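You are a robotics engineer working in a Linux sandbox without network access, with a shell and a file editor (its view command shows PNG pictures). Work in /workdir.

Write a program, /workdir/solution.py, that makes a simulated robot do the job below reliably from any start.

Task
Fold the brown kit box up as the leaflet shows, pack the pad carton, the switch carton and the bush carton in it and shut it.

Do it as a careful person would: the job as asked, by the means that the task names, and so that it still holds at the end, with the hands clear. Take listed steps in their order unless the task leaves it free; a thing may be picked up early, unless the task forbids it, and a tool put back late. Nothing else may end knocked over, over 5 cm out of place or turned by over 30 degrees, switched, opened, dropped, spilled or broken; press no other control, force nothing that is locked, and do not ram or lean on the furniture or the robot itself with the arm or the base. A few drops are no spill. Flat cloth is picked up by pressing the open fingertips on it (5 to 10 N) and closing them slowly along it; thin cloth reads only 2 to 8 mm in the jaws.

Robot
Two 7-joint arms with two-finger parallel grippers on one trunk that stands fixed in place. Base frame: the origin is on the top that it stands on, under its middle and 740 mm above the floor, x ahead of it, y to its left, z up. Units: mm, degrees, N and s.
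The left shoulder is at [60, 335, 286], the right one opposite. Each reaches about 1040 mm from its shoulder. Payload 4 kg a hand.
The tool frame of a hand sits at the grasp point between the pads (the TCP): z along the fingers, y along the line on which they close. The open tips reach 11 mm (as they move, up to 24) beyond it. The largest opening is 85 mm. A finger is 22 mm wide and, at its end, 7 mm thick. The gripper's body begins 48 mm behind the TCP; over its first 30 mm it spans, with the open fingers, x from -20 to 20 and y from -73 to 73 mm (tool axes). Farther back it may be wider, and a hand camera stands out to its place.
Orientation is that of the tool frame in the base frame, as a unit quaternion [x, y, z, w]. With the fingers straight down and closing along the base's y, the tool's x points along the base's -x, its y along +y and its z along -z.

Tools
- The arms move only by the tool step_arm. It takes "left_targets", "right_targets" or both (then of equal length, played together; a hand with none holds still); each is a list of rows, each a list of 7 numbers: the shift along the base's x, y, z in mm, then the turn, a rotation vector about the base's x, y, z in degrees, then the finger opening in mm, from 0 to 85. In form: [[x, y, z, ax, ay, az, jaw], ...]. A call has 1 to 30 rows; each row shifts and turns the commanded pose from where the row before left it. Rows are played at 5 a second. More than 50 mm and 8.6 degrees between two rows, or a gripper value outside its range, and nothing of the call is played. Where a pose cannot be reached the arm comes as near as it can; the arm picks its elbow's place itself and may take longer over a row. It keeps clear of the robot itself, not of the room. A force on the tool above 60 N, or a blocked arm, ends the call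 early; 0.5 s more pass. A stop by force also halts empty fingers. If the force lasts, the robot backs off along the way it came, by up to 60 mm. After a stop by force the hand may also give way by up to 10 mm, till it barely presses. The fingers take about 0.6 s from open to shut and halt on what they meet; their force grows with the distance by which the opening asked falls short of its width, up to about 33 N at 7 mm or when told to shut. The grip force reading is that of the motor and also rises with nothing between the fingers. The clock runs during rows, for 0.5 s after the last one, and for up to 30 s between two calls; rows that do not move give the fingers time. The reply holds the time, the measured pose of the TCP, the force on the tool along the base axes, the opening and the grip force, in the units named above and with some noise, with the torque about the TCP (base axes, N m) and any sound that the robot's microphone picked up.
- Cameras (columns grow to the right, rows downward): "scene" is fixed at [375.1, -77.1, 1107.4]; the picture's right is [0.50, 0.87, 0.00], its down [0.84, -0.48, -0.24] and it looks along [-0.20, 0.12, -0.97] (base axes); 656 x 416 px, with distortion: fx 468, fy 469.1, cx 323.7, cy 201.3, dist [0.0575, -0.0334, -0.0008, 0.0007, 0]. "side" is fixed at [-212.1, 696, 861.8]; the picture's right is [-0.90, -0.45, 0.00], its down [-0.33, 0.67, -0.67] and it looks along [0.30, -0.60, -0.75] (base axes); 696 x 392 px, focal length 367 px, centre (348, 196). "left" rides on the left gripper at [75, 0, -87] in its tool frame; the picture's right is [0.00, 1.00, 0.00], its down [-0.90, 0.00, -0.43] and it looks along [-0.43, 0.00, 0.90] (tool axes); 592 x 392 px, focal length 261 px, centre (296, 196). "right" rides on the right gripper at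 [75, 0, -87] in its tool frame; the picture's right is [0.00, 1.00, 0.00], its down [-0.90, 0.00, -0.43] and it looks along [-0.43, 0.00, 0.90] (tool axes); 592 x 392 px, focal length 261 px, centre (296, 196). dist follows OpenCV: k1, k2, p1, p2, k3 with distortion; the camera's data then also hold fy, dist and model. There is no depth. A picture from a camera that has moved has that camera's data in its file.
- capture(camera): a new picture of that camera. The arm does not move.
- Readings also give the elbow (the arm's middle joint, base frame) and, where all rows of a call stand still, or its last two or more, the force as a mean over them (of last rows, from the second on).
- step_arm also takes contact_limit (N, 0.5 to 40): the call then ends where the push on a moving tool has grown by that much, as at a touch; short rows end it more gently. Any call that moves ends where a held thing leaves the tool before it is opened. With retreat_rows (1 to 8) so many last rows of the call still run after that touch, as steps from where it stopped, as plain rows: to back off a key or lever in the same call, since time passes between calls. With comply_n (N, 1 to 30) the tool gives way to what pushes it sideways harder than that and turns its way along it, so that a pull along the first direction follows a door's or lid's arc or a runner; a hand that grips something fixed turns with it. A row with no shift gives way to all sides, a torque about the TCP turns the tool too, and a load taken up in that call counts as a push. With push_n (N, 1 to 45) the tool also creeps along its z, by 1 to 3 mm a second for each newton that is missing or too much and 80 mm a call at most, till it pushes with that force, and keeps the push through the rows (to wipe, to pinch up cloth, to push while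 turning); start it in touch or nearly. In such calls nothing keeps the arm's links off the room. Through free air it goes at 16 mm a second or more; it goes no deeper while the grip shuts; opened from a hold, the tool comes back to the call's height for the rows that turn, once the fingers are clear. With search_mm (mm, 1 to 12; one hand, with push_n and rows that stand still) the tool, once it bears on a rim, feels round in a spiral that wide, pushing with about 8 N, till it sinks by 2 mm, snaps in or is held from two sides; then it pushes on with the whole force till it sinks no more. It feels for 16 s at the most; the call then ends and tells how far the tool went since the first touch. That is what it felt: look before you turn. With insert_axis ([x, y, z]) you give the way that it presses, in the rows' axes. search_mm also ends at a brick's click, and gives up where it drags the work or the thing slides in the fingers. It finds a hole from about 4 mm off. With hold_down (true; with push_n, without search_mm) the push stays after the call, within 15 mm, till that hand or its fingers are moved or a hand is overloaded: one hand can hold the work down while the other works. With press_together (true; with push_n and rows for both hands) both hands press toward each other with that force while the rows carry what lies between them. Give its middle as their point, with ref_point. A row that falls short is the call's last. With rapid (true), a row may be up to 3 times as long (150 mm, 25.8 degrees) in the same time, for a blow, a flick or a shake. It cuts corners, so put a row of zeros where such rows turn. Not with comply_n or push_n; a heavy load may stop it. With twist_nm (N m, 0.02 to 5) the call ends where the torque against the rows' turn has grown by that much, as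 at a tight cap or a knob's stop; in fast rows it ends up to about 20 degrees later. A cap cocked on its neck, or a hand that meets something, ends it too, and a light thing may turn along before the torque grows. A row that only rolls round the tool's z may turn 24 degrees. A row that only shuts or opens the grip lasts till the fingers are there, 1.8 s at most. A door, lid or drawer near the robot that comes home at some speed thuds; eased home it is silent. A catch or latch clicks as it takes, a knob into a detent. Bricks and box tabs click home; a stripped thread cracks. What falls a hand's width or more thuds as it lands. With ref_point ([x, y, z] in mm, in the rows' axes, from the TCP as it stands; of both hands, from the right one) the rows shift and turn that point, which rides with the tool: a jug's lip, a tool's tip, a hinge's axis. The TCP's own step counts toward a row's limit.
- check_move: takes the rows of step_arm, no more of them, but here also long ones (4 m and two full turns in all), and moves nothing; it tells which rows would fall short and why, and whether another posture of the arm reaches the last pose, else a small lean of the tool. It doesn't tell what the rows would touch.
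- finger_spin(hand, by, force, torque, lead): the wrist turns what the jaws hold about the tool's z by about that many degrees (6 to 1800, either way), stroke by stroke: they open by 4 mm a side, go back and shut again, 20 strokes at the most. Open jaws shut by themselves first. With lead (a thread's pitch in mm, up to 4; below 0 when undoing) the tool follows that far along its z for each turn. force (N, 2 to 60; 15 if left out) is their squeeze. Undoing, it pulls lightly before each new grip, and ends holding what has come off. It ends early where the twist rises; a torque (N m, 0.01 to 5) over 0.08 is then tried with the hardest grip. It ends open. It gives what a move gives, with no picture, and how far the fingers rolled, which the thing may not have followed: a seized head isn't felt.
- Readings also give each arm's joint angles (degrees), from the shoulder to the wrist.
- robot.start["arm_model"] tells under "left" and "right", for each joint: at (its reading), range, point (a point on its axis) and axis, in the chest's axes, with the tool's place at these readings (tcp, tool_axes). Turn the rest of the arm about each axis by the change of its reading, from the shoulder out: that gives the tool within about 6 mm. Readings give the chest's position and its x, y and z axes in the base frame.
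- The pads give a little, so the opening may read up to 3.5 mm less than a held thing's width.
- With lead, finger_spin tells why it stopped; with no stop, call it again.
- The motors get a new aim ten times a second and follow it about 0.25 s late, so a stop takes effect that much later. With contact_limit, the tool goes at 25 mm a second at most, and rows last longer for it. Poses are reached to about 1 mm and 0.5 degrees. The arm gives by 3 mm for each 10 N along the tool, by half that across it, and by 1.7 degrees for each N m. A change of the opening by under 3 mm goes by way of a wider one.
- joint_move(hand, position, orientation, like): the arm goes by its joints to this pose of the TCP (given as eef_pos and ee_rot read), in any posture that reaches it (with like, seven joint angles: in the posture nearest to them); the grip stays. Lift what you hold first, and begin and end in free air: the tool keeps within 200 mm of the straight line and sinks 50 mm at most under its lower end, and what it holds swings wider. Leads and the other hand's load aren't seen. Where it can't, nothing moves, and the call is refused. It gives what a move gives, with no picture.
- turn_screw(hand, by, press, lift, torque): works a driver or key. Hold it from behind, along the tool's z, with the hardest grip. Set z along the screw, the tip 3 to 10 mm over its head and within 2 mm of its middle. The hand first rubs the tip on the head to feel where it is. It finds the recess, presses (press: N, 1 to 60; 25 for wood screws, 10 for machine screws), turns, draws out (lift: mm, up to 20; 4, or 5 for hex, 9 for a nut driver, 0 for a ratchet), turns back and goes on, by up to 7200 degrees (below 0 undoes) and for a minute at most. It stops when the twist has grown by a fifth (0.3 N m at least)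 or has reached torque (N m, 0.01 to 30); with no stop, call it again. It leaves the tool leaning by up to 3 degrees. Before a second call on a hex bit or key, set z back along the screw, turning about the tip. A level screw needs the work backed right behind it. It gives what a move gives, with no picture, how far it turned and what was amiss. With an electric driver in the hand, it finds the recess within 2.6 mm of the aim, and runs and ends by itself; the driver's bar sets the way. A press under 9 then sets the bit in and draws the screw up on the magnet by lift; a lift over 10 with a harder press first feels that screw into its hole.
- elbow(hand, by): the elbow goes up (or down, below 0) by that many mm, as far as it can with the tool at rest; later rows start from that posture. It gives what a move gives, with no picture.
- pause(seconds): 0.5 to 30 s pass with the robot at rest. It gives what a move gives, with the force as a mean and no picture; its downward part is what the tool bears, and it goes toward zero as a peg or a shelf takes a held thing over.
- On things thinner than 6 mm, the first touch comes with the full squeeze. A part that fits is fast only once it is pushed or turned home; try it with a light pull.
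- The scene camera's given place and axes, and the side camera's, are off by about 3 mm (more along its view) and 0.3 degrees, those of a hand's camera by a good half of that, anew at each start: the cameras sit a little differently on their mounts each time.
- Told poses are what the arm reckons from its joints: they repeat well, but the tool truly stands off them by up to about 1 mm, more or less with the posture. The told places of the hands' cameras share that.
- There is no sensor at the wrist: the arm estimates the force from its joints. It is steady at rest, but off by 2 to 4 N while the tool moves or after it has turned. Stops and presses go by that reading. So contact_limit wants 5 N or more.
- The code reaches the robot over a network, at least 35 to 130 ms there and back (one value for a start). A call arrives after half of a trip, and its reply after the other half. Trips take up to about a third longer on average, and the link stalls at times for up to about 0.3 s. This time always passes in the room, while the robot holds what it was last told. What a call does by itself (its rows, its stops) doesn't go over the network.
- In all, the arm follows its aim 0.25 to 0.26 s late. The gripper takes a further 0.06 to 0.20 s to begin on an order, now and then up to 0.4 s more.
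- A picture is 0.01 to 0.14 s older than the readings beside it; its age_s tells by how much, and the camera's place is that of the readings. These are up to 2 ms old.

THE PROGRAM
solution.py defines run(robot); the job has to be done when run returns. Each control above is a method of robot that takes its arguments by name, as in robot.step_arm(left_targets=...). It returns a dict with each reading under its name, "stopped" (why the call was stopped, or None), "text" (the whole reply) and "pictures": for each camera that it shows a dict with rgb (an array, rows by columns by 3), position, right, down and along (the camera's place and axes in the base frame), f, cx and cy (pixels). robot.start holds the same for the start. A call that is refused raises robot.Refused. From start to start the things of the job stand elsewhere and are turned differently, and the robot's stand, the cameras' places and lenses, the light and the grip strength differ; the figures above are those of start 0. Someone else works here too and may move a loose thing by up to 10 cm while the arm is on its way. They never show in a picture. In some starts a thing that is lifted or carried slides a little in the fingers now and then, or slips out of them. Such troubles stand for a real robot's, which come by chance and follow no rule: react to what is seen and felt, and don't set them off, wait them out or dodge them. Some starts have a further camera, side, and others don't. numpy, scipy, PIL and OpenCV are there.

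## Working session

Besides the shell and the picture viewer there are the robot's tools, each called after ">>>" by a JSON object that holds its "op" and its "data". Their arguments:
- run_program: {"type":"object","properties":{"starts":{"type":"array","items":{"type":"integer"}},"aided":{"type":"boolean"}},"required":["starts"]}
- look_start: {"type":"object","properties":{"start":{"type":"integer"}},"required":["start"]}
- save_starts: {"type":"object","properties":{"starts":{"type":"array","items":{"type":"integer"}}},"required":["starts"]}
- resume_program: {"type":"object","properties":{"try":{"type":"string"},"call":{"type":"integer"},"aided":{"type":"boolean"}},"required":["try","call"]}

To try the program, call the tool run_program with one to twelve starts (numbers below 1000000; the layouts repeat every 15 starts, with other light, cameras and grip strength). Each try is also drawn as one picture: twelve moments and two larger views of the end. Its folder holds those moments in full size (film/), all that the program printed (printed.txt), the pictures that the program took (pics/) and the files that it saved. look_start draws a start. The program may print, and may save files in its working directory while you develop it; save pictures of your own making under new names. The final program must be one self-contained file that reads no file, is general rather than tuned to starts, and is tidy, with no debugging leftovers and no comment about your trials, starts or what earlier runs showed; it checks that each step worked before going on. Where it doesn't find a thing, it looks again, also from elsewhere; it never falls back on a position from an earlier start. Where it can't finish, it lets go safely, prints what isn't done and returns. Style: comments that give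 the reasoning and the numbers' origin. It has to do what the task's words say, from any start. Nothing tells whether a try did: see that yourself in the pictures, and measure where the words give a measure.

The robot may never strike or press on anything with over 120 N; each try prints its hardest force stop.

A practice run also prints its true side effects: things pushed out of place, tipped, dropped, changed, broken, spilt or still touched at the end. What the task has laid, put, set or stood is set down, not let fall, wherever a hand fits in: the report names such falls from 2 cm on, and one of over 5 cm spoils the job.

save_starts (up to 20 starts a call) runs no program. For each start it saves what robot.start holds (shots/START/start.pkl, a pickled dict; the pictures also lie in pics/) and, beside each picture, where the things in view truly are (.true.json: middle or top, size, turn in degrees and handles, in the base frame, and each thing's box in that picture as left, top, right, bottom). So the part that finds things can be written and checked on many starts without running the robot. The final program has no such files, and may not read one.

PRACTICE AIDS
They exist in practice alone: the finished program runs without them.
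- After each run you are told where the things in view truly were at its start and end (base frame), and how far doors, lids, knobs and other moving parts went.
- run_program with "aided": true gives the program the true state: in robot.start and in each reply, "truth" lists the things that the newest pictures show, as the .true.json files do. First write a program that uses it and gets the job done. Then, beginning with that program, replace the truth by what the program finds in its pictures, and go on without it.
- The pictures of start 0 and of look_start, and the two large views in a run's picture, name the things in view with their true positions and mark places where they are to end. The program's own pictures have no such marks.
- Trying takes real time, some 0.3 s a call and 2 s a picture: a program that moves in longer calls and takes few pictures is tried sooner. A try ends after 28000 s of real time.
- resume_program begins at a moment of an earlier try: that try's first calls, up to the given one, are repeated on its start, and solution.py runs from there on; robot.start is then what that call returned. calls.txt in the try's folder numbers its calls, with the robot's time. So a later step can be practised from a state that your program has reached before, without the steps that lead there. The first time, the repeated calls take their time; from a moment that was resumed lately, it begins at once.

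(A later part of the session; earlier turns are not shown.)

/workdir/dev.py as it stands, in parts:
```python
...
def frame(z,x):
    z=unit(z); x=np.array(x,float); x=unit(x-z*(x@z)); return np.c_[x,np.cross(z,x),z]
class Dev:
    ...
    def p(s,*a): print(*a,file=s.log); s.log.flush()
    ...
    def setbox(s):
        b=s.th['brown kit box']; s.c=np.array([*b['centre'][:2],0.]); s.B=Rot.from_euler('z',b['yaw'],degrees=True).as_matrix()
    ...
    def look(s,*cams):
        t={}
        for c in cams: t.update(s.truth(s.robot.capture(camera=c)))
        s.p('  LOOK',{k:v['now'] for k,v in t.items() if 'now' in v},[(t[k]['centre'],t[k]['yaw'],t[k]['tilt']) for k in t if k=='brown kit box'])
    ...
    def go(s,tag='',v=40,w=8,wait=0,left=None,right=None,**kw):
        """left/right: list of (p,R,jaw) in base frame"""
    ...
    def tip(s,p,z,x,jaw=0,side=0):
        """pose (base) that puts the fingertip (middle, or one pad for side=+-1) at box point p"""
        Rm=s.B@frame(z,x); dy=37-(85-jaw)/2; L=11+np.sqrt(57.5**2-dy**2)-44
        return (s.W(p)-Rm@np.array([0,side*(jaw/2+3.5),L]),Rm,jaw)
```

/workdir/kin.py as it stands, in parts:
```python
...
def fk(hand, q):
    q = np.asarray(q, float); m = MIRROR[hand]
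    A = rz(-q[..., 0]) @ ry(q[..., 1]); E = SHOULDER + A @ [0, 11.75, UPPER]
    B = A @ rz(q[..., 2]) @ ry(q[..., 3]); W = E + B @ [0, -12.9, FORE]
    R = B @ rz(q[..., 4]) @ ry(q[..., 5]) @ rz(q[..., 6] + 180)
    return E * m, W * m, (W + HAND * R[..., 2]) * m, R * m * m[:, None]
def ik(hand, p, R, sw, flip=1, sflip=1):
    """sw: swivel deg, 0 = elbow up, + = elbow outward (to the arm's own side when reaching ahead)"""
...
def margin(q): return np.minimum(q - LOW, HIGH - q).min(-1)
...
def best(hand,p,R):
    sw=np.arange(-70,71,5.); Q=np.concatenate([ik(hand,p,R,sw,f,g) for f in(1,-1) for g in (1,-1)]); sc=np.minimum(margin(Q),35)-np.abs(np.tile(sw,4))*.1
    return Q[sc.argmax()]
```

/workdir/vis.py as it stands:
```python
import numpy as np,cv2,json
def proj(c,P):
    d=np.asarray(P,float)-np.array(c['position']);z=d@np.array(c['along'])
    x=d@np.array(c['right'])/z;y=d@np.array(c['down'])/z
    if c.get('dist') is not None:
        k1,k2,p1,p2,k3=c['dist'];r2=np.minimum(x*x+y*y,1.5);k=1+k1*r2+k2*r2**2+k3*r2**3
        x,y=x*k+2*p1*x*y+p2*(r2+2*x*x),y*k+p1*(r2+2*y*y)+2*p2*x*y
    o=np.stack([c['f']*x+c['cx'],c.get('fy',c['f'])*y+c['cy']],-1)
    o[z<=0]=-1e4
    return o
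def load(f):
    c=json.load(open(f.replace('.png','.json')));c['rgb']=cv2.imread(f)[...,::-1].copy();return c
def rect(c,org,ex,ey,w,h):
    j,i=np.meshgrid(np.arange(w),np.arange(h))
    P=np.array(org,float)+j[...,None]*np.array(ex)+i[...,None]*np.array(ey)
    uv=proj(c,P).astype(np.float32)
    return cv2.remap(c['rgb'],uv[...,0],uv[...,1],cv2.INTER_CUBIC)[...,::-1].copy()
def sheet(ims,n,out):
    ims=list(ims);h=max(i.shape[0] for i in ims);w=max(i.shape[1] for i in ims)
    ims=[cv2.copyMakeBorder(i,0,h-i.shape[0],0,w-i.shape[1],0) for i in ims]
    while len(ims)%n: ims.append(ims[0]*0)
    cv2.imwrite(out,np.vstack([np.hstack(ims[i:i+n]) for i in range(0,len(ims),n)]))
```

```bash
cd /workdir; ./lg
```

```text
plan [  -4.   62.  -23.   78.   -8.   96. -111.] 21.14071398980171
jm t 3.9 right [219.5 -45.7 112.2] err [-0.6  0.3  0.1] F [ 1.1 -1.3 -0.8] w 85.1 q [-4, 63, -24, 78, -7, 96, -112] []
plan [  78.   17.    0.  127.   51.    6. -133.] 17.88041448192027
jm t 18.0 left [ 36.   12.  170.3] err [ 0.1 -0.2 -0.2] F [ 1.6 -1.4  0.2] w 85.1 q [80, 17, 2, 127, 51, 5, -132] []
down t 19.7 left [36.5 11.9 33. ] err [ 0.6 -0.4  0.5] F [-0.4 -0.8  0.8] w 0.0 q [106, 46, 38, 134, 36, -32, -126] []
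press t 21.7 left [36.3 12.6 25.5] err [0.4 0.4 6. ] F [ 1.3  2.4 14. ] w 0.0 q [105, 47, 38, 135, 34, -35, -125] []
pre t 23.7 right [204.6 -26.2  -7.8] err [-0.5 -0.1  0.1] F [-1.  -2.1  0.6] w 0.0 q [-2, 75, -22, 77, -5, 85, -109] []
fold10 t 26.9 right [168.  -26.3   6.9] err [12.5 -0.2 -5.4] F [ 15.9  -2.2 -11. ] w 0.0 q [-3, 70, -23, 89, -5, 76, -109] []
  LOOK {'right side': 8.7, } [([144.0, -140.0, 2.0], 1.0, 0)]
off t 29.3 right [ 1.679e+02 -2.640e+01  1.000e-01] err [18.3 -0.3  7. ] F [28.9 -2.1 17.2] w 0.0 q [-3, 71, -23, 87, -6, 77, -109] []
  LOOK {'right side': 2.4, } [([144.0, -140.0, 2.0], 1.0, 0)]
fold30 t 32.0 right [157.1 -27.5  25.5] err [ 3.6 -1.5 -0.1] F [ 4.9 -3.3 -1.7] w 0.0 q [-3, 68, -23, 90, -6, 78, -109] []
  LOOK {'right side': 31.1, } [([141.0, -141.0, 2.0], 1.0, 0)]
off t 35.0 right [157.6 -26.4  16.5] err [ 8.  -0.4 23.4] F [13.2 -4.8 54.4] w 0.0 q [-2, 70, -23, 88, -6, 80, -109] []
  LOOK {'right side': 23.8, } [([141.0, -141.0, 2.0], 1.0, 0)]
fold60 t 38.3 right [143.5 -25.9  42.4] err [ 0.9  0.1 -0.1] F [ 3.3 -1.7 -3.9] w 0.0 q [-3, 66, -24, 94, -7, 77, -110] []
  LOOK {'right side': 55.2, } [([141.0, -141.0, 2.0], 1.0, 0)]
off t 41.2 right [156.2 -25.7  17.1] err [ 1.6  0.4 11.5] F [ 1.8 -4.9 31.3] w 0.0 q [-2, 70, -23, 89, -6, 79, -109] []
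  LOOK {'right side': 26.5, } [([141.0, -141.0, 2.0], 1.0, 0)]
fold90 t 44.8 right [126.2 -25.7  51.8] err [1.6 0.3 0.2] F [ 3.4 -4.2 -2. ] w 0.0 q [-4, 64, -25, 98, -7, 75, -110] []
  LOOK {'right side': 77.8, } [([141.0, -141.0, 2.0], 1.0, 0)]
off t 47.7 right [154.3 -26.3  25.7] err [ 0.7 -0.3  0.1] F [-0.5 -2.1  0.4] w 0.0 q [-3, 68, -23, 90, -7, 78, -109] []
  LOOK {'right side': 39.1, } [([141.0, -141.0, 2.0], 1.0, 0)]
fold110 t 51.0 right [113.4 -25.9  52.8] err [2.2 0.2 0.8] F [ 2.1 -2.8  0.1] w 0.0 q [-4, 63, -25, 100, -8, 73, -109] []
  LOOK {'right side': 95.5, } [([141.0, -141.0, 2.0], 1.0, 0)]
off t 54.0 right [147.7 -25.8  37.9] err [0.5 0.3 0.4] F [-1.1 -2.5  0.4] w 0.0 q [-3, 66, -24, 92, -6, 78, -110] []
  LOOK {'right side': 49.2, } [([141.0, -141.0, 2.0], 1.0, 0)]
fold130 t 57.3 right [100.1 -25.6  48.9] err [1.7 0.4 1.1] F [ 2.3 -1.3  4.1] w 0.0 q [-4, 63, -25, 103, -8, 71, -109] []
  LOOK {'right side': 115.1, } [([141.0, -141.0, 2.0], 1.0, 0)]
off t 60.2 right [137.3 -26.5  46.6] err [ 0.1 -0.5  0.1] F [-1.2 -1.7  2.4] w 0.0 q [-4, 65, -24, 95, -7, 77, -110] []
  LOOK {'right side': 64.0, } [([141.0, -141.0, 2.0], 1.0, 0)]
  LOOK {'right side': 64.1, } [([142.0, -141.0, 2.0], 1.0, 0)]
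```

```bash
cd /workdir; cat > e.py <<'E'
def run(robot):
    d=Dev(robot); d.setbox(); D=[0,0,-1]
    def jm(h,t): 
        q=best(h,t[0],t[1]); d.p('plan',q.round(),margin(q)); d.jm(h,t[0],t[1],q)
    ZH=[0.2,-.6,-1]; XH=[1,0,0]
    ZL=[-1,.3,-.6]; XL=[0,-1,0]
    jm('right',d.tip([200,-40,100],ZL,XL,0))
    jm('left',d.tip([15,0,150],ZH,XH,0))
    d.go('down',left=[d.tip([15,0,12],ZH,XH,0)])
    d.go('press',left=[d.tip([15,0,-3],ZH,XH,0)],v=4,wait=3)
    d.go('pre',right=[d.tip([165,-20,50],ZL,XL,0),d.tip([165,-20,-10],ZL,XL,0),d.tip([148,-20,-10],ZL,XL,0),d.tip([147,-20,8],ZL,XL,0)],v=15,wait=3)
    d.show=lambda *a:None
    def arc(a,r=42,o=8):
        a=np.radians(a); return [96.5+r*np.cos(a)+o*np.sin(a),-20,1.5+r*np.sin(a)-o*np.cos(a)]
    c=25
    for a,t in((70,0),(100,0),(100,0),(100,10),(125,0),(145,0),(160,0),(160,10),(175,0),(185,0),(185,5)):
        d.go('fold%d'%a,right=[d.tip(arc(b),ZL,XL,0) for b in np.linspace(c,a,10)],v=12,wait=2)
        if t: robot.pause(seconds=t)
        d.p(a,t,d.r['right_wrist_force']);d.look('left')
        d.go('off',right=[d.tip(arc(b),ZL,XL,0) for b in np.linspace(a,c,10)],v=12,wait=2)
        d.look('left')
    for t in(5,30,30):
        robot.pause(seconds=t); d.look('left')
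E
cat kin.py dev.py e.py > solution.py
```

```text
(no output)
```

>>> {"op": "run_program", "data": {"starts": [2], "aided": true}}

```text
start 2: the program ran to its end; ended at 202 s after 58 calls; force stops 0; side effects: kit box is still touched; picture: runs/007_start2/film.png
truly, at the start (base frame, mm): brown kit box middle [145.0, -140.0, 2.0], turned 2.0 degrees; pad carton middle [35.0, -564.0, 10.0], turned 75.0 degrees; brown kit box inside top [145.0, -138.0, 3.0], turned 2.0 degrees; switch carton middle [180.0, -418.0, 13.0], turned -165.0 degrees; bush carton middle [178.0, -551.0, 10.0], turned 155.0 degrees; brown kit box right back ear middle [265.0, -24.0, 2.0], turned to 0.0 degrees (shut 90.0, open 0.0); brown kit box right lid wing middle [251.0, 88.0, 2.0], turned to 0.0 degrees (shut 90.0, open 0.0); brown kit box right side middle [268.0, -137.0, 2.0], turned to 0.0 degrees (shut 90.0, open 0.0); brown kit box back wall middle [142.0, -27.0, 2.0], turned to -0.0 degrees (shut 90.0, open 0.0); brown kit box right front ear middle [271.0, -249.0, 2.0], turned to -0.0 degrees (shut 90.0, open 0.0); brown kit box lid middle [139.0, 81.0, 2.0], turned to 0.0 degrees (shut 90.0, open 0.0); brown kit box lid flap middle [136.0, 185.0, 2.0], turned to 0.0 degrees (shut 90.0, open 0.0); brown kit box front wall middle [148.0, -253.0, 2.0], turned to -0.0 degrees (shut 90.0, open 0.0); brown kit box wall top middle [148.0, -283.0, 2.0], turned to -0.0 degrees (shut 90.0, open 0.0); brown kit box left back ear middle [19.0, -31.0, 2.0], turned to 0.0 degrees (shut 90.0, open 0.0); brown kit box left lid wing middle [26.0, 82.0, 2.0], turned to 0.0 degrees (shut 90.0, open 0.0)
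truly, at the end (base frame, mm): brown kit box middle [142.0, -142.0, 2.0], turned 1.0 degrees; pad carton middle [35.0, -564.0, 10.0], turned 75.0 degrees; brown kit box inside top [142.0, -140.0, 3.0], turned 1.0 degrees; switch carton middle [180.0, -418.0, 13.0], turned -165.0 degrees; bush carton middle [178.0, -551.0, 10.0], turned 155.0 degrees; brown kit box right side middle [236.0, -140.0, 28.0], turned to 96.3 degrees (shut 90.0, open 0.0); brown kit box right front ear middle [258.0, -244.0, 30.0], turned to -44.6 degrees (shut 90.0, open 0.0); brown kit box back wall middle [140.0, -29.0, 2.0], turned to 0.1 degrees (shut 90.0, open 0.0); brown kit box front wall middle [144.0, -255.0, 2.0], turned to 0.0 degrees (shut 90.0, open 0.0); brown kit box right back ear middle [254.0, -36.0, 30.0], turned to -44.6 degrees (shut 90.0, open 0.0); brown kit box left side middle [19.0, -145.0, 2.0], turned to 0.1 degrees (shut 90.0, open 0.0); brown kit box wall top middle [145.0, -285.0, 2.0], turned to -0.0 degrees (shut 90.0, open 0.0); brown kit box left back ear middle [17.0, -32.0, 2.0], turned to 0.1 degrees (shut 90.0, open 0.0); brown kit box left front ear middle [21.0, -257.0, 2.0], turned to -0.0 degrees (shut 90.0, open 0.0); brown kit box inner wall middle [146.0, -315.0, 2.0], turned to -0.0 degrees (shut 90.0, open 0.0); brown kit box lid middle [137.0, 79.0, 2.0], turned to -0.1 degrees (shut 90.0, open 0.0)
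truly, parts that move: brown kit box right back ear turns from 90 (shut) to 0 (open) degrees: 0 at the start, -78.9 to 0 on the way, -44.6 at the end; brown kit box right lid wing turns from 90 (shut) to 0 (open) degrees: 0 at the start, 0 to 0 on the way, 0 at the end; brown kit box right side turns from 90 (shut) to 0 (open) degrees: 0 at the start, 0 to 161.5 on the way, 96.3 at the end; brown kit box back wall turns from 90 (shut) to 0 (open) degrees: -0 at the start, -0 to 0.1 on the way, 0.1 at the end; brown kit box right front ear turns from 90 (shut) to 0 (open) degrees: -0 at the start, -78.9 to -0 on the way, -44.6 at the end; brown kit box lid turns from 90 (shut) to 0 (open) degrees: 0 at the start, -0.1 to 0 on the way, -0.1 at the end; brown kit box lid flap turns from 90 (shut) to 0 (open) degrees: 0 at the start, 0 to 0 on the way, 0 at the end; brown kit box front wall turns from 90 (shut) to 0 (open) degrees: -0 at the start, -0 to 0.2 on the way, 0 at the end
```

```bash
cd /workdir; ./lg
```

```text
plan [  -4.   62.  -23.   78.   -8.   96. -111.] 21.14071398980171
jm t 3.9 right [219.5 -45.7 112.2] err [-0.6  0.3  0.1] F [ 1.1 -1.3 -0.8] w 85.1 q [-4, 63, -24, 78, -7, 96, -112] []
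plan [  83.   17.    0.  128.   62.    8. -147.] 17.34020729398216
jm t 18.4 left [ 10.6  12.  171. ] err [-0.3 -0.3  0.5] F [ 1.9 -0.2  1.5] w 85.1 q [85, 17, 2, 127, 55, 8, -140] []
down t 21.4 left [11.7 12.8 32.3] err [ 0.8  0.5 -0.2] F [ 1.6 -0.5 -0.1] w 0.0 q [109, 45, 36, 135, 30, -30, -124] []
press t 23.5 left [10.9 11.7 25.2] err [ 0.  -0.6  7.7] F [ 0.7  5.5 15.4] w 0.0 q [107, 46, 34, 135, 27, -32, -121] []
pre t 27.5 right [168.  -26.2  18.9] err [ 0.9 -0.1 -1.2] F [ 1.3 -4.1 -4.6] w 0.0 q [-2, 70, -23, 87, -6, 80, -110] []
70 0 [4.8, -1.8, 0.9]
  LOOK {'right side': 60.9, } [([142.0, -141.0, 2.0], 1.0, 0)]
  LOOK {'right side': 25.5, } [([142.0, -141.0, 2.0], 1.0, 0)]
100 0 [3.6, -2.9, -2.3]
  LOOK {'right side': 89.5, } [([142.0, -141.0, 2.0], 1.0, 0)]
  LOOK {'right side': 26.3, } [([142.0, -141.0, 2.0], 1.0, 0)]
100 0 [3.4, -2.8, -0.2]
  LOOK {'right side': 90.0, } [([142.0, -141.0, 2.0], 1.0, 0)]
  LOOK {'right side': 26.6, } [([142.0, -141.0, 2.0], 1.0, 0)]
100 10 [3.6, -2.9, -0.9]
  LOOK {'right side': 90.5, } [([142.0, -141.0, 2.0], 1.0, 0)]
  LOOK {'right side': 52.3, } [([142.0, -141.0, 2.0], 1.0, 0)]
125 0 [4.1, 0.6, 0.1]
  LOOK {'right side': 112.8, } [([142.0, -142.0, 2.0], 1.0, 0)]
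  LOOK {'right side': 58.8, } [([142.0, -142.0, 2.0], 1.0, 0)]
145 0 [4.4, -0.5, 3.7]
  LOOK {'right side': 133.9, } [([142.0, -142.0, 2.0], 1.0, 0)]
  LOOK {'right side': 69.6, } [([142.0, -142.0, 2.0], 1.0, 0)]
160 0 [9.1, 0.0, 13.6]
  LOOK {'right side': 144.0, 'right front ear': -19.5, 'right back ear': -19.5, } [([142.0, -142.0, 2.0], 1.0, 0)]
  LOOK {'right side': 76.8, 'right front ear': -6.4, 'right back ear': -6.4, } [([142.0, -142.0, 2.0], 1.0, 0)]
160 10 [10.0, -0.8, 11.5]
  LOOK {'right side': 146.6, 'right front ear': -27.9, 'right back ear': -27.9, } [([142.0, -142.0, 2.0], 1.0, 0)]
  LOOK {'right side': 87.3, 'right front ear': -13.0, 'right back ear': -13.0, } [([142.0, -142.0, 2.0], 1.0, 0)]
175 0 [7.4, 0.0, 19.5]
  LOOK {'right side': 159.3, 'right front ear': -70.7, 'right back ear': -70.7, } [([142.0, -142.0, 2.0], 1.0, 0)]
  LOOK {'right side': 90.5, 'right front ear': -34.5, 'right back ear': -34.5, } [([142.0, -142.0, 2.0], 1.0, 0)]
185 0 [10.6, -3.4, 33.6]
  LOOK {'right side': 161.4, 'right front ear': -78.9, 'right back ear': -78.9, } [([142.0, -142.0, 1.0], 1.0, 0)]
  LOOK {'right side': 93.4, 'right front ear': -39.5, 'right back ear': -39.5, } [([142.0, -142.0, 2.0], 1.0, 0)]
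185 5 [11.0, -2.5, 37.2]
  LOOK {'right side': 161.5, 'right front ear': -78.9, 'right back ear': -78.9, } [([142.0, -142.0, 1.0], 1.0, 0)]
  LOOK {'right side': 96.4, 'right front ear': -44.7, 'right back ear': -44.7, } [([142.0, -142.0, 2.0], 1.0, 0)]
  LOOK {'right side': 96.4, 'right front ear': -44.7, 'right back ear': -44.7, } [([142.0, -142.0, 2.0], 1.0, 0)]
  LOOK {'right side': 96.4, 'right front ear': -44.6, 'right back ear': -44.6, } [([142.0, -142.0, 2.0], 1.0, 0)]
  LOOK {'right side': 96.3, 'right front ear': -44.6, 'right back ear': -44.6, } [([142.0, -142.0, 2.0], 1.0, 0)]
```

```bash
cd /workdir
cat > e.py <<'E'
def run(robot):
    d=Dev(robot); d.setbox(); D=[0,0,-1]
    def jm(h,t): 
        q=best(h,t[0],t[1]); d.p('plan',q.round(),margin(q)); d.jm(h,t[0],t[1],q)
    # pictures of the left gripper
    al=np.array([0,1.,0]); Rr=frame([0,.9,.43],[0,0,1])
    jm('right',(np.array([420,-300,340])-Rr@[75,0,-87],Rr))
    d.go('l',left=[([420,0,240],frame(D,[0,1,0]),85)],wait=3); d.look('right')
    d.go('l',left=[([420,0,240],frame(D,[0,1,0]),0)],wait=8); d.look('right')
    d.go('l',left=[([420,0,240],frame(D,[1,0,0]),0)],wait=3); d.look('right')
    Rr=frame([-.9*.6,.9*.8,-.2],[0,0,1])
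    jm('right',(np.array([330,-330,250])-Rr@[75,0,-87],Rr)); d.look('right')
    X=[0,1,0]
    d.go('over',left=[d.tip([20,0,150],D,X,60),d.tip([20,0,10],D,X,60)],wait=3)
    d.go('press',left=[d.tip([20,0,-7],D,X,60)],v=4,wait=3)
    for v in(10,20,40): d.go('drag',left=[d.tip([20+v,0,-7],D,X,60)],v=8,wait=2)
    d.look('left')
    d.go('drag',left=[d.tip([60,0,0],D,X,60),d.tip([40,0,0],D,X,60)],v=8,wait=2)
    d.go('up',left=[d.tip([40,0,80],D,X,85)],wait=2)
    d.look('left'); d.setbox()
    # pinch-up of the left side; tool y = +u here, so the inner finger is side=+1
    def P(ui,z,phi,w):
        a=np.radians(phi); return d.tip([ui,0,z],[-np.sin(a),0,-np.cos(a)],X,w,1)
    d.go('over',left=[P(-68,12,0,85)],wait=2)
    d.go('press',left=[P(-68,-1,-1.5,85)],v=4,wait=3)
    d.go('close',left=[P(-68,-1,-1.5,76)],wait=4); d.look('left')
    for phi,w in((5,73),(12,70),(20,66),(28,60),(28,50),(20,40)):
        d.go('lift',left=[P(-68,-1,phi,w)],w=3,wait=3); d.look('left')
    d.look('right')
E
cat kin.py dev.py e.py > solution.py
```

```text
(no output)
```

>>> {"op": "run_program", "data": {"starts": [2], "aided": true}}

```text
start 2: the program crashed; ended at 0 s after 1 calls; force stops 0; side effects: none; picture: runs/008_start2/film.png
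truly, at the start (base frame, mm): brown kit box middle [145.0, -140.0, 2.0], turned 2.0 degrees; pad carton middle [35.0, -564.0, 10.0], turned 75.0 degrees; brown kit box inside top [145.0, -138.0, 3.0], turned 2.0 degrees; switch carton middle [180.0, -418.0, 13.0], turned -165.0 degrees; bush carton middle [178.0, -551.0, 10.0], turned 155.0 degrees; brown kit box right back ear middle [265.0, -24.0, 2.0], turned to 0.0 degrees (shut 90.0, open 0.0); brown kit box right lid wing middle [251.0, 88.0, 2.0], turned to 0.0 degrees (shut 90.0, open 0.0); brown kit box right side middle [268.0, -137.0, 2.0], turned to 0.0 degrees (shut 90.0, open 0.0); brown kit box back wall middle [142.0, -27.0, 2.0], turned to -0.0 degrees (shut 90.0, open 0.0); brown kit box right front ear middle [271.0, -249.0, 2.0], turned to -0.0 degrees (shut 90.0, open 0.0); brown kit box lid middle [139.0, 81.0, 2.0], turned to 0.0 degrees (shut 90.0, open 0.0); brown kit box lid flap middle [136.0, 185.0, 2.0], turned to 0.0 degrees (shut 90.0, open 0.0); brown kit box front wall middle [148.0, -253.0, 2.0], turned to -0.0 degrees (shut 90.0, open 0.0); brown kit box wall top middle [148.0, -283.0, 2.0], turned to -0.0 degrees (shut 90.0, open 0.0); brown kit box left back ear middle [19.0, -31.0, 2.0], turned to 0.0 degrees (shut 90.0, open 0.0); brown kit box left lid wing middle [26.0, 82.0, 2.0], turned to 0.0 degrees (shut 90.0, open 0.0)
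truly, at the end (base frame, mm): brown kit box middle [145.0, -140.0, 2.0], turned 2.0 degrees; pad carton middle [35.0, -564.0, 10.0], turned 75.0 degrees; brown kit box inside top [145.0, -138.0, 3.0], turned 2.0 degrees; switch carton middle [180.0, -418.0, 13.0], turned -165.0 degrees; bush carton middle [178.0, -551.0, 10.0], turned 155.0 degrees; brown kit box right back ear middle [265.0, -24.0, 2.0], turned to 0.0 degrees (shut 90.0, open 0.0); brown kit box right lid wing middle [251.0, 88.0, 2.0], turned to 0.0 degrees (shut 90.0, open 0.0); brown kit box right side middle [268.0, -137.0, 2.0], turned to 0.0 degrees (shut 90.0, open 0.0); brown kit box back wall middle [142.0, -27.0, 2.0], turned to -0.0 degrees (shut 90.0, open 0.0); brown kit box right front ear middle [271.0, -249.0, 2.0], turned to -0.0 degrees (shut 90.0, open 0.0); brown kit box lid middle [139.0, 81.0, 2.0], turned to 0.0 degrees (shut 90.0, open 0.0); brown kit box lid flap middle [136.0, 185.0, 2.0], turned to 0.0 degrees (shut 90.0, open 0.0); brown kit box front wall middle [148.0, -253.0, 2.0], turned to -0.0 degrees (shut 90.0, open 0.0); brown kit box wall top middle [148.0, -283.0, 2.0], turned to -0.0 degrees (shut 90.0, open 0.0); brown kit box left back ear middle [19.0, -31.0, 2.0], turned to 0.0 degrees (shut 90.0, open 0.0); brown kit box left lid wing middle [26.0, 82.0, 2.0], turned to 0.0 degrees (shut 90.0, open 0.0)
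truly, parts that move: brown kit box right back ear turns from 90 (shut) to 0 (open) degrees: 0 at the start, 0 to 0 on the way, 0 at the end; brown kit box right lid wing turns from 90 (shut) to 0 (open) degrees: 0 at the start, 0 to 0 on the way, 0 at the end; brown kit box right side turns from 90 (shut) to 0 (open) degrees: 0 at the start, 0 to 0 on the way, 0 at the end; brown kit box back wall turns from 90 (shut) to 0 (open) degrees: -0 at the start, -0 to -0 on the way, -0 at the end; brown kit box right front ear turns from 90 (shut) to 0 (open) degrees: -0 at the start, -0 to -0 on the way, -0 at the end; brown kit box lid turns from 90 (shut) to 0 (open) degrees: 0 at the start, 0 to 0 on the way, 0 at the end; brown kit box lid flap turns from 90 (shut) to 0 (open) degrees: 0 at the start, 0 to 0 on the way, 0 at the end; brown kit box front wall turns from 90 (shut) to 0 (open) degrees: -0 at the start, -0 to -0 on the way, -0 at the end
Traceback (most recent call last):
  File "solution.py", line 115, in run
    jm('right',(np.array([420,-300,340])-Rr@[75,0,-87],Rr))
    ~~^^^^^^^^^^^^^^^^^^^^^^^^^^^^^^^^^^^^^^^^^^^^^^^^^^^^^
  File "solution.py", line 112, in jm
    q=best(h,t[0],t[1]); d.p('plan',q.round(),margin(q)); d.jm(h,t[0],t[1],q)
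                                                          ~~~~^^^^^^^^^^^^^^^
  File "solution.py", line 104, in jm
    s.r=s.robot.joint_move(hand=h,position=[float(x) for x in p],orientation=Rot.from_matrix(Rm).as_quat().tolist(),**kw); s.cmd[h]=(np.array(p,float),Rm); s.show(h,'jm')
        ~~~~~~~~~~~~~~~~~~^^^^^^^^^^^^^^^^^^^^^^^^^^^^^^^^^^^^^^^^^^^^^^^^^^^^^^^^^^^^^^^^^^^^^^^^^^^^^^^^^^^^^^^^^^^^^^^
Refused: it found no way there; nothing moved
```

```bash
cd /workdir; ./lg; cat > sh <<'E'
#!/usr/bin/env python3
import sys,glob
from vis import *
# usage: sh pattern slice cols scale [run-from-end]
d=sorted(glob.glob('/workdir/runs/*'))[-int(sys.argv[5]) if len(sys.argv)>5 else -1]
fs=[f for f in sorted(glob.glob(d+'/pics/*'+sys.argv[1]+'*.png')) if '000_' not in f]
fs=[fs[i] for i in eval('np.r_[np.arange(len(fs))['+sys.argv[2]+']]')];k=float(sys.argv[4]);ims=[]
for f in fs:
    im=cv2.resize(cv2.imread(f),None,fx=k,fy=k,interpolation=cv2.INTER_CUBIC if k>1 else cv2.INTER_AREA);cv2.putText(im,f.split('/')[-1][:-4],(3,14),0,.5,(255,0,255),1);ims.append(im)
sheet(ims,int(sys.argv[3]),'/workdir/tmp/a.jpg')
E
chmod +x sh; ./sh right 0:4 2 1.4
```

```text
plan [-46.  70. -36. 115. 119. -87. -17.] 30.1228486214291Traceback (most recent call last):
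  File "/workdir/./sh", line 10, in <module>
    sheet(ims,int(sys.argv[3]),'/workdir/tmp/a.jpg')
    ~~~~~^^^^^^^^^^^^^^^^^^^^^^^^^^^^^^^^^^^^^^^^^^^
  File "/workdir/vis.py", line 19, in sheet
    ims=list(ims);h=max(i.shape[0] for i in ims);w=max(i.shape[1] for i in ims)
                    ~~~^^^^^^^^^^^^^^^^^^^^^^^^^
ValueError: max() iterable argument is empty
```

View /workdir/tmp/a.jpg

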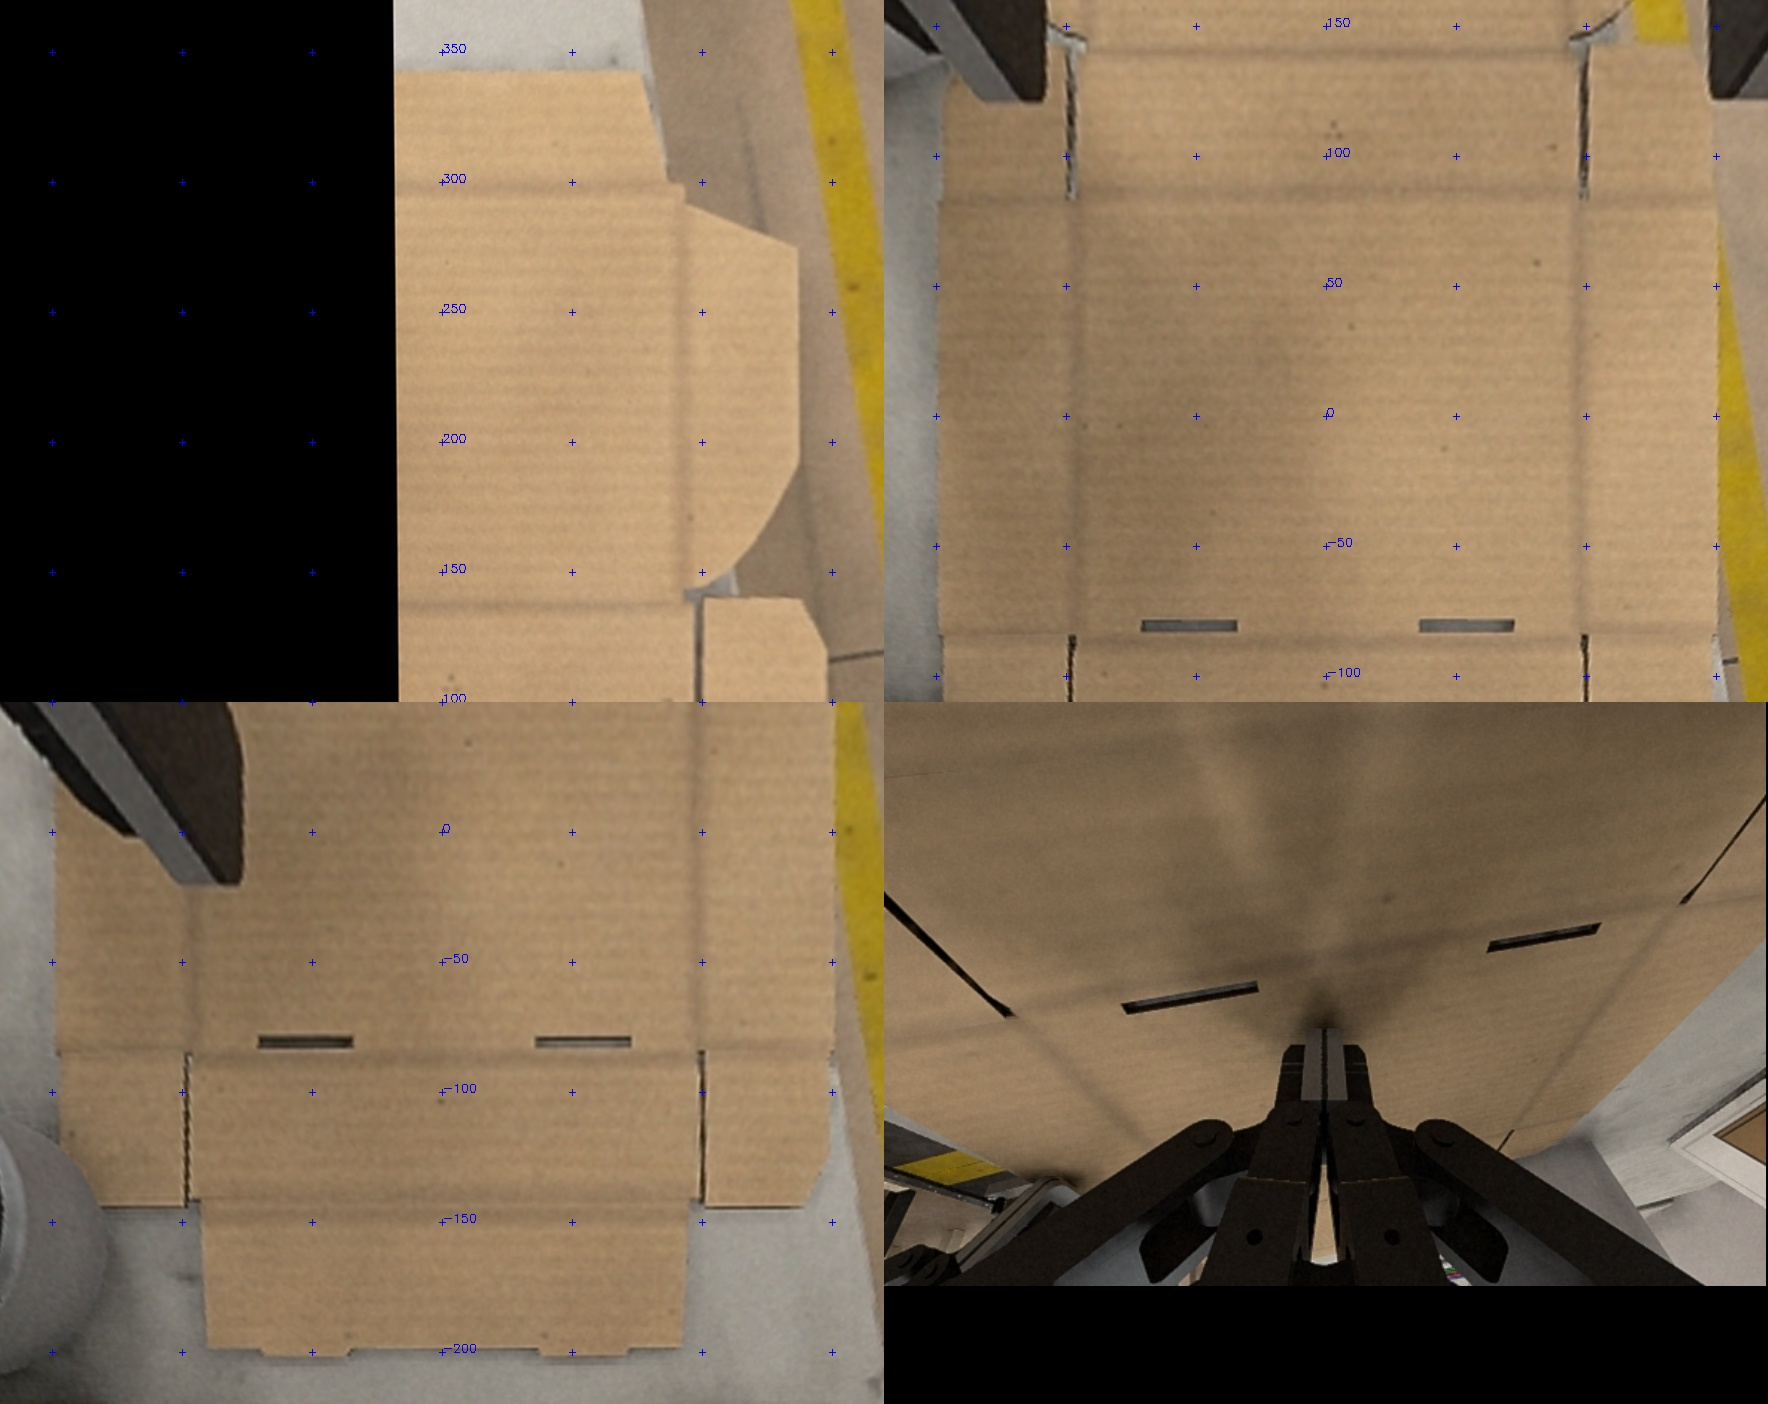

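```bash
cd /workdir; python3 - <<'E'
s=open('e.py').read()
s=s.replace("d.jm(h,t[0],t[1],q)","""q0=np.array(d.r[h+'_joint angles'])
        n=int(np.abs(q-q0).max()/50)+1
        for i in range(1,n+1):
            qq=q0+(q-q0)*i/n; _,_,p,R=fk(h,qq); d.jm(h,p,R,qq)""")
s=s.replace("Rr=frame([0,.9,.43],[0,0,1])","Rr=frame([0,.8,-.6],[0,0,-1]); d.go('l',left=[([420,100,300],d.cmd['left'][1],85)])").replace("[420,-300,340]","[420,-200,420]").replace("[420,0,240]","[420,100,300]")
s=s.replace("Rr=frame([-.9*.6,.9*.8,-.2],[0,0,1])","Rr=frame([-.7*.7,.7*.7,-.55],[0,0,-1])").replace("[330,-330,250]","[300,-280,250]")
open('e.py','w').write(s)
E
cat kin.py dev.py e.py > solution.py
```

```text
(no output)
```

>>> {"op": "run_program", "data": {"starts": [2], "aided": true}}

```text
start 2: the program ran to its end; ended at 54 s after 38 calls; force stops 0; side effects: kit box is still touched; picture: runs/009_start2/film.png
truly, at the start (base frame, mm): brown kit box middle [145.0, -140.0, 2.0], turned 2.0 degrees; pad carton middle [35.0, -564.0, 10.0], turned 75.0 degrees; brown kit box inside top [145.0, -138.0, 3.0], turned 2.0 degrees; switch carton middle [180.0, -418.0, 13.0], turned -165.0 degrees; bush carton middle [178.0, -551.0, 10.0], turned 155.0 degrees; brown kit box right back ear middle [265.0, -24.0, 2.0], turned to 0.0 degrees (shut 90.0, open 0.0); brown kit box right lid wing middle [251.0, 88.0, 2.0], turned to 0.0 degrees (shut 90.0, open 0.0); brown kit box right side middle [268.0, -137.0, 2.0], turned to 0.0 degrees (shut 90.0, open 0.0); brown kit box back wall middle [142.0, -27.0, 2.0], turned to -0.0 degrees (shut 90.0, open 0.0); brown kit box right front ear middle [271.0, -249.0, 2.0], turned to -0.0 degrees (shut 90.0, open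 0.0); brown kit box lid middle [139.0, 81.0, 2.0], turned to 0.0 degrees (shut 90.0, open 0.0); brown kit box lid flap middle [136.0, 185.0, 2.0], turned to 0.0 degrees (shut 90.0, open 0.0); brown kit box front wall middle [148.0, -253.0, 2.0], turned to -0.0 degrees (shut 90.0, open 0.0); brown kit box wall top middle [148.0, -283.0, 2.0], turned to -0.0 degrees (shut 90.0, open 0.0); brown kit box left back ear middle [19.0, -31.0, 2.0], turned to 0.0 degrees (shut 90.0, open 0.0); brown kit box left lid wing middle [26.0, 82.0, 2.0], turned to 0.0 degrees (shut 90.0, open 0.0)
truly, at the end (base frame, mm): brown kit box middle [172.0, -143.0, 2.0], turned 3.0 degrees; pad carton middle [35.0, -564.0, 10.0], turned 75.0 degrees; brown kit box inside top [172.0, -141.0, 3.0], turned 3.0 degrees; switch carton middle [180.0, -418.0, 13.0], turned -165.0 degrees; bush carton middle [178.0, -551.0, 10.0], turned 155.0 degrees; brown kit box left side middle [49.0, -148.0, 2.0], turned to 0.0 degrees (shut 90.0, open 0.0); brown kit box left back ear middle [44.0, -36.0, 2.0], turned to 0.3 degrees (shut 90.0, open 0.0); brown kit box left front ear middle [54.0, -261.0, 2.0], turned to 0.2 degrees (shut 90.0, open 0.0); brown kit box back wall middle [167.0, -29.0, 2.0], turned to 0.0 degrees (shut 90.0, open 0.0); brown kit box front wall middle [177.0, -256.0, 2.0], turned to 0.0 degrees (shut 90.0, open 0.0); brown kit box wall top middle [178.0, -286.0, 2.0], turned to 0.0 degrees (shut 90.0, open 0.0); brown kit box inner wall middle [180.0, -315.0, 2.0], turned to 0.0 degrees (shut 90.0, open 0.0); brown kit box right side middle [295.0, -137.0, 2.0], turned to 0.3 degrees (shut 90.0, open 0.0); brown kit box left lid wing middle [49.0, 77.0, 2.0], turned to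 0.0 degrees (shut 90.0, open 0.0); brown kit box lid middle [162.0, 78.0, 2.0], turned to -0.0 degrees (shut 90.0, open 0.0); brown kit box right back ear middle [290.0, -25.0, 2.0], turned to 0.3 degrees (shut 90.0, open 0.0)
truly, parts that move: brown kit box right back ear turns from 90 (shut) to 0 (open) degrees: 0 at the start, 0 to 0.3 on the way, 0.3 at the end; brown kit box right lid wing turns from 90 (shut) to 0 (open) degrees: 0 at the start, 0 to 0 on the way, 0 at the end; brown kit box right side turns from 90 (shut) to 0 (open) degrees: 0 at the start, 0 to 0.3 on the way, 0.3 at the end; brown kit box back wall turns from 90 (shut) to 0 (open) degrees: -0 at the start, -0 to 0.1 on the way, 0 at the end; brown kit box right front ear turns from 90 (shut) to 0 (open) degrees: -0 at the start, -0 to 0.2 on the way, 0.2 at the end; brown kit box lid turns from 90 (shut) to 0 (open) degrees: 0 at the start, 0 to 0 on the way, -0 at the end; brown kit box lid flap turns from 90 (shut) to 0 (open) degrees: 0 at the start, 0 to 0 on the way, 0 at the end; brown kit box front wall turns from 90 (shut) to 0 (open) degrees: -0 at the start, -0 to 0.1 on the way, 0 at the end
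```

```bash
cd /workdir; ./lg;  ./sh right 0:4 2 1.3
```

```text
l t 1.6 left [282.9 230.7 300.4] err [-0.3  0.4  0.4] F [ 1.2 -1.1  0.7] w 85.1 q [28, 17, -6, 88, 2, 75, 146] []
plan [ -1.   8.   0.  98. -54.  81. -76.] 36.25264866296433
jm t 4.1 right [ 321.6 -149.2  330.4] err [ 0.1 -0.1  0.3] F [ 0.7 -1.  -1.9] w 85.1 q [4, 13, 22, 95, -34, 78, -109] []
jm t 6.5 right [276.6  45.6 428.3] err [-0.2  0.6  0.5] F [ 1.2 -5.2 -1.1] w 85.1 q [3, 8, 4, 98, -54, 81, -76] []
l t 10.6 left [281.3 230.3 299.2] err [-1.9  0.1 -0.8] F [ 1.6 -0.8 -0.6] w 85.1 q [-5, 67, -119, 87, 65, 118, 175] []
  LOOK {} [([145.0, -140.0, 2.0], 2.0, 0)]
l t 14.1 left [281.3 230.3 299.2] err [-1.9  0.1 -0.8] F [ 1.7 -0.9 -0.6] w 0.0 q [-5, 67, -119, 87, 65, 118, 175] []
  LOOK {} [([145.0, -140.0, 2.0], 2.0, 0)]
l t 15.0 left [281.3 230.3 299.2] err [-1.9  0.1 -0.8] F [ 1.9 -0.8 -0.6] w 0.0 q [-5, 67, -119, 87, 65, 118, 175] ['left hand out of reach, approached as far as the arm can: row 1 (row 1: joint 6, 7 at its end (1 is at the shoulder); short by 2.0 mm and 8.0 degrees)']
  LOOK {} [([145.0, -140.0, 2.0], 2.0, 0)]
plan [ -7.  18.  -0. 122. -29.  86. -24.] 23.26975965493675
jm t 17.2 right [189.9  -9.9 311.9] err [-0.6 -0.   0.2] F [ 1.5 -5.1 -0.4] w 85.1 q [-4, 13, 0, 110, -41, 83, -50] []
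jm t 19.4 right [ 71.3 -61.6 254.6] err [-0.5 -0.2 -0.1] F [ 2.  -4.   1.5] w 85.1 q [-8, 18, -1, 122, -29, 86, -24] []
  LOOK {} [([145.0, -140.0, 2.0], 2.0, 0)]
over t 23.9 left [17.7  0.6 28. ] err [-2.3  0.6 -1. ] F [ 0.3 -1.9 -2.3] w 60.0 q [42, 65, -65, 98, 66, 65, 49] []
press t 26.1 left [18.2 -0.8 20.8] err [-1.8 -0.8  8.8] F [-0.7  2.8 19.5] w 62.4 q [43, 66, -64, 97, 66, 64, 48] []
drag t 27.5 left [23.5 -1.  20.4] err [-6.5 -1.   8.4] F [-3.7  2.4 18.1] w 63.2 q [42, 66, -64, 97, 66, 64, 49] []
drag t 28.9 left [33.4 -1.3 19.3] err [-6.6 -1.3  7.3] F [-5.3  2.1 14.4] w 63.7 q [41, 66, -64, 97, 66, 63, 51] []
drag t 30.6 left [55.3 -1.4 17.2] err [-4.7 -1.4  5.2] F [-4.1  1.6 12.2] w 65.3 q [39, 66, -64, 96, 66, 64, 54] []
  LOOK {} [([178.0, -144.0, 2.0], 3.0, 0)]
drag t 33.0 left [38.3  0.2 21.2] err [-1.7  0.2  2.2] F [ 1.8 -0.5  5. ] w 61.6 q [41, 66, -64, 97, 66, 64, 51] []
up t 34.4 left [37.4  0.9 90.4] err [-2.6  0.9 -0.6] F [1.2 0.2 0.8] w 85.1 q [39, 60, -70, 95, 60, 70, 55] []
  LOOK {} [([167.0, -144.0, 2.0], 2.0, 0)]
over t 36.3 left [-116.     1.    22.2] err [-2.   1.  -0.8] F [-0.8 -0.1 -0.4] w 85.1 q [57, 64, -63, 98, 65, 62, 35] []
press t 38.3 left [-116.7   -0.    13.6] err [-2.4 -0.   4.8] F [ 3.7  0.4 12.1] w 85.6 q [58, 65, -62, 98, 67, 63, 33] []
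close t 39.9 left [-115.8   -1.1   16.7] err [-5.9 -1.1  4.4] F [-3.  -0.5  9.7] w 78.1 q [57, 65, -63, 98, 67, 63, 34] []
  LOOK {} [([167.0, -143.0, 2.0], 2.0, 0)]
lift t 42.0 left [-110.    -0.6   19.1] err [-3.5 -0.6  1.2] F [ 0.1 -0.2  3.9] w 73.6 q [52, 67, -66, 99, 65, 60, 39] []
  LOOK {} [([171.0, -143.0, 2.0], 2.0, 0)]
lift t 43.9 left [-104.7    0.7   21.8] err [-2.5  0.7 -1.2] F [ 1.2 -1.1 -0.2] w 70.4 q [46, 69, -69, 98, 62, 59, 46] []
  LOOK {} [([171.0, -143.0, 2.0], 3.0, 0)]
lift t 45.8 left [-98.8   0.3  27. ] err [-2.5  0.3 -0.9] F [ 0.6 -0.1 -2.2] w 66.9 q [40, 73, -72, 96, 58, 59, 54] []
  LOOK {} [([171.0, -143.0, 2.0], 3.0, 0)]
lift t 50.1 left [-91.5   0.7  30. ] err [-2.9  0.7 -1.5] F [ 1.3 -0.3 -1.6] w 60.5 q [52, 54, -31, 95, -3, 43, 106] []
  LOOK {} [([171.0, -143.0, 2.0], 3.0, 0)]
lift t 51.6 left [-85.8   0.7  30.1] err [-2.6  0.7 -0.9] F [ 1.8 -1.2 -0.4] w 50.4 q [53, 54, -30, 95, -4, 43, 108] []
  LOOK {} [([171.0, -143.0, 2.0], 3.0, 0)]
lift t 53.5 left [-84.5   1.2  27.9] err [-2.2  1.2 -0.4] F [0.1 0.7 2. ] w 40.3 q [59, 50, -25, 97, -1, 40, 102] []
  LOOK {} [([172.0, -143.0, 2.0], 3.0, 0)]
  LOOK {} [([172.0, -143.0, 2.0], 3.0, 0)]
```

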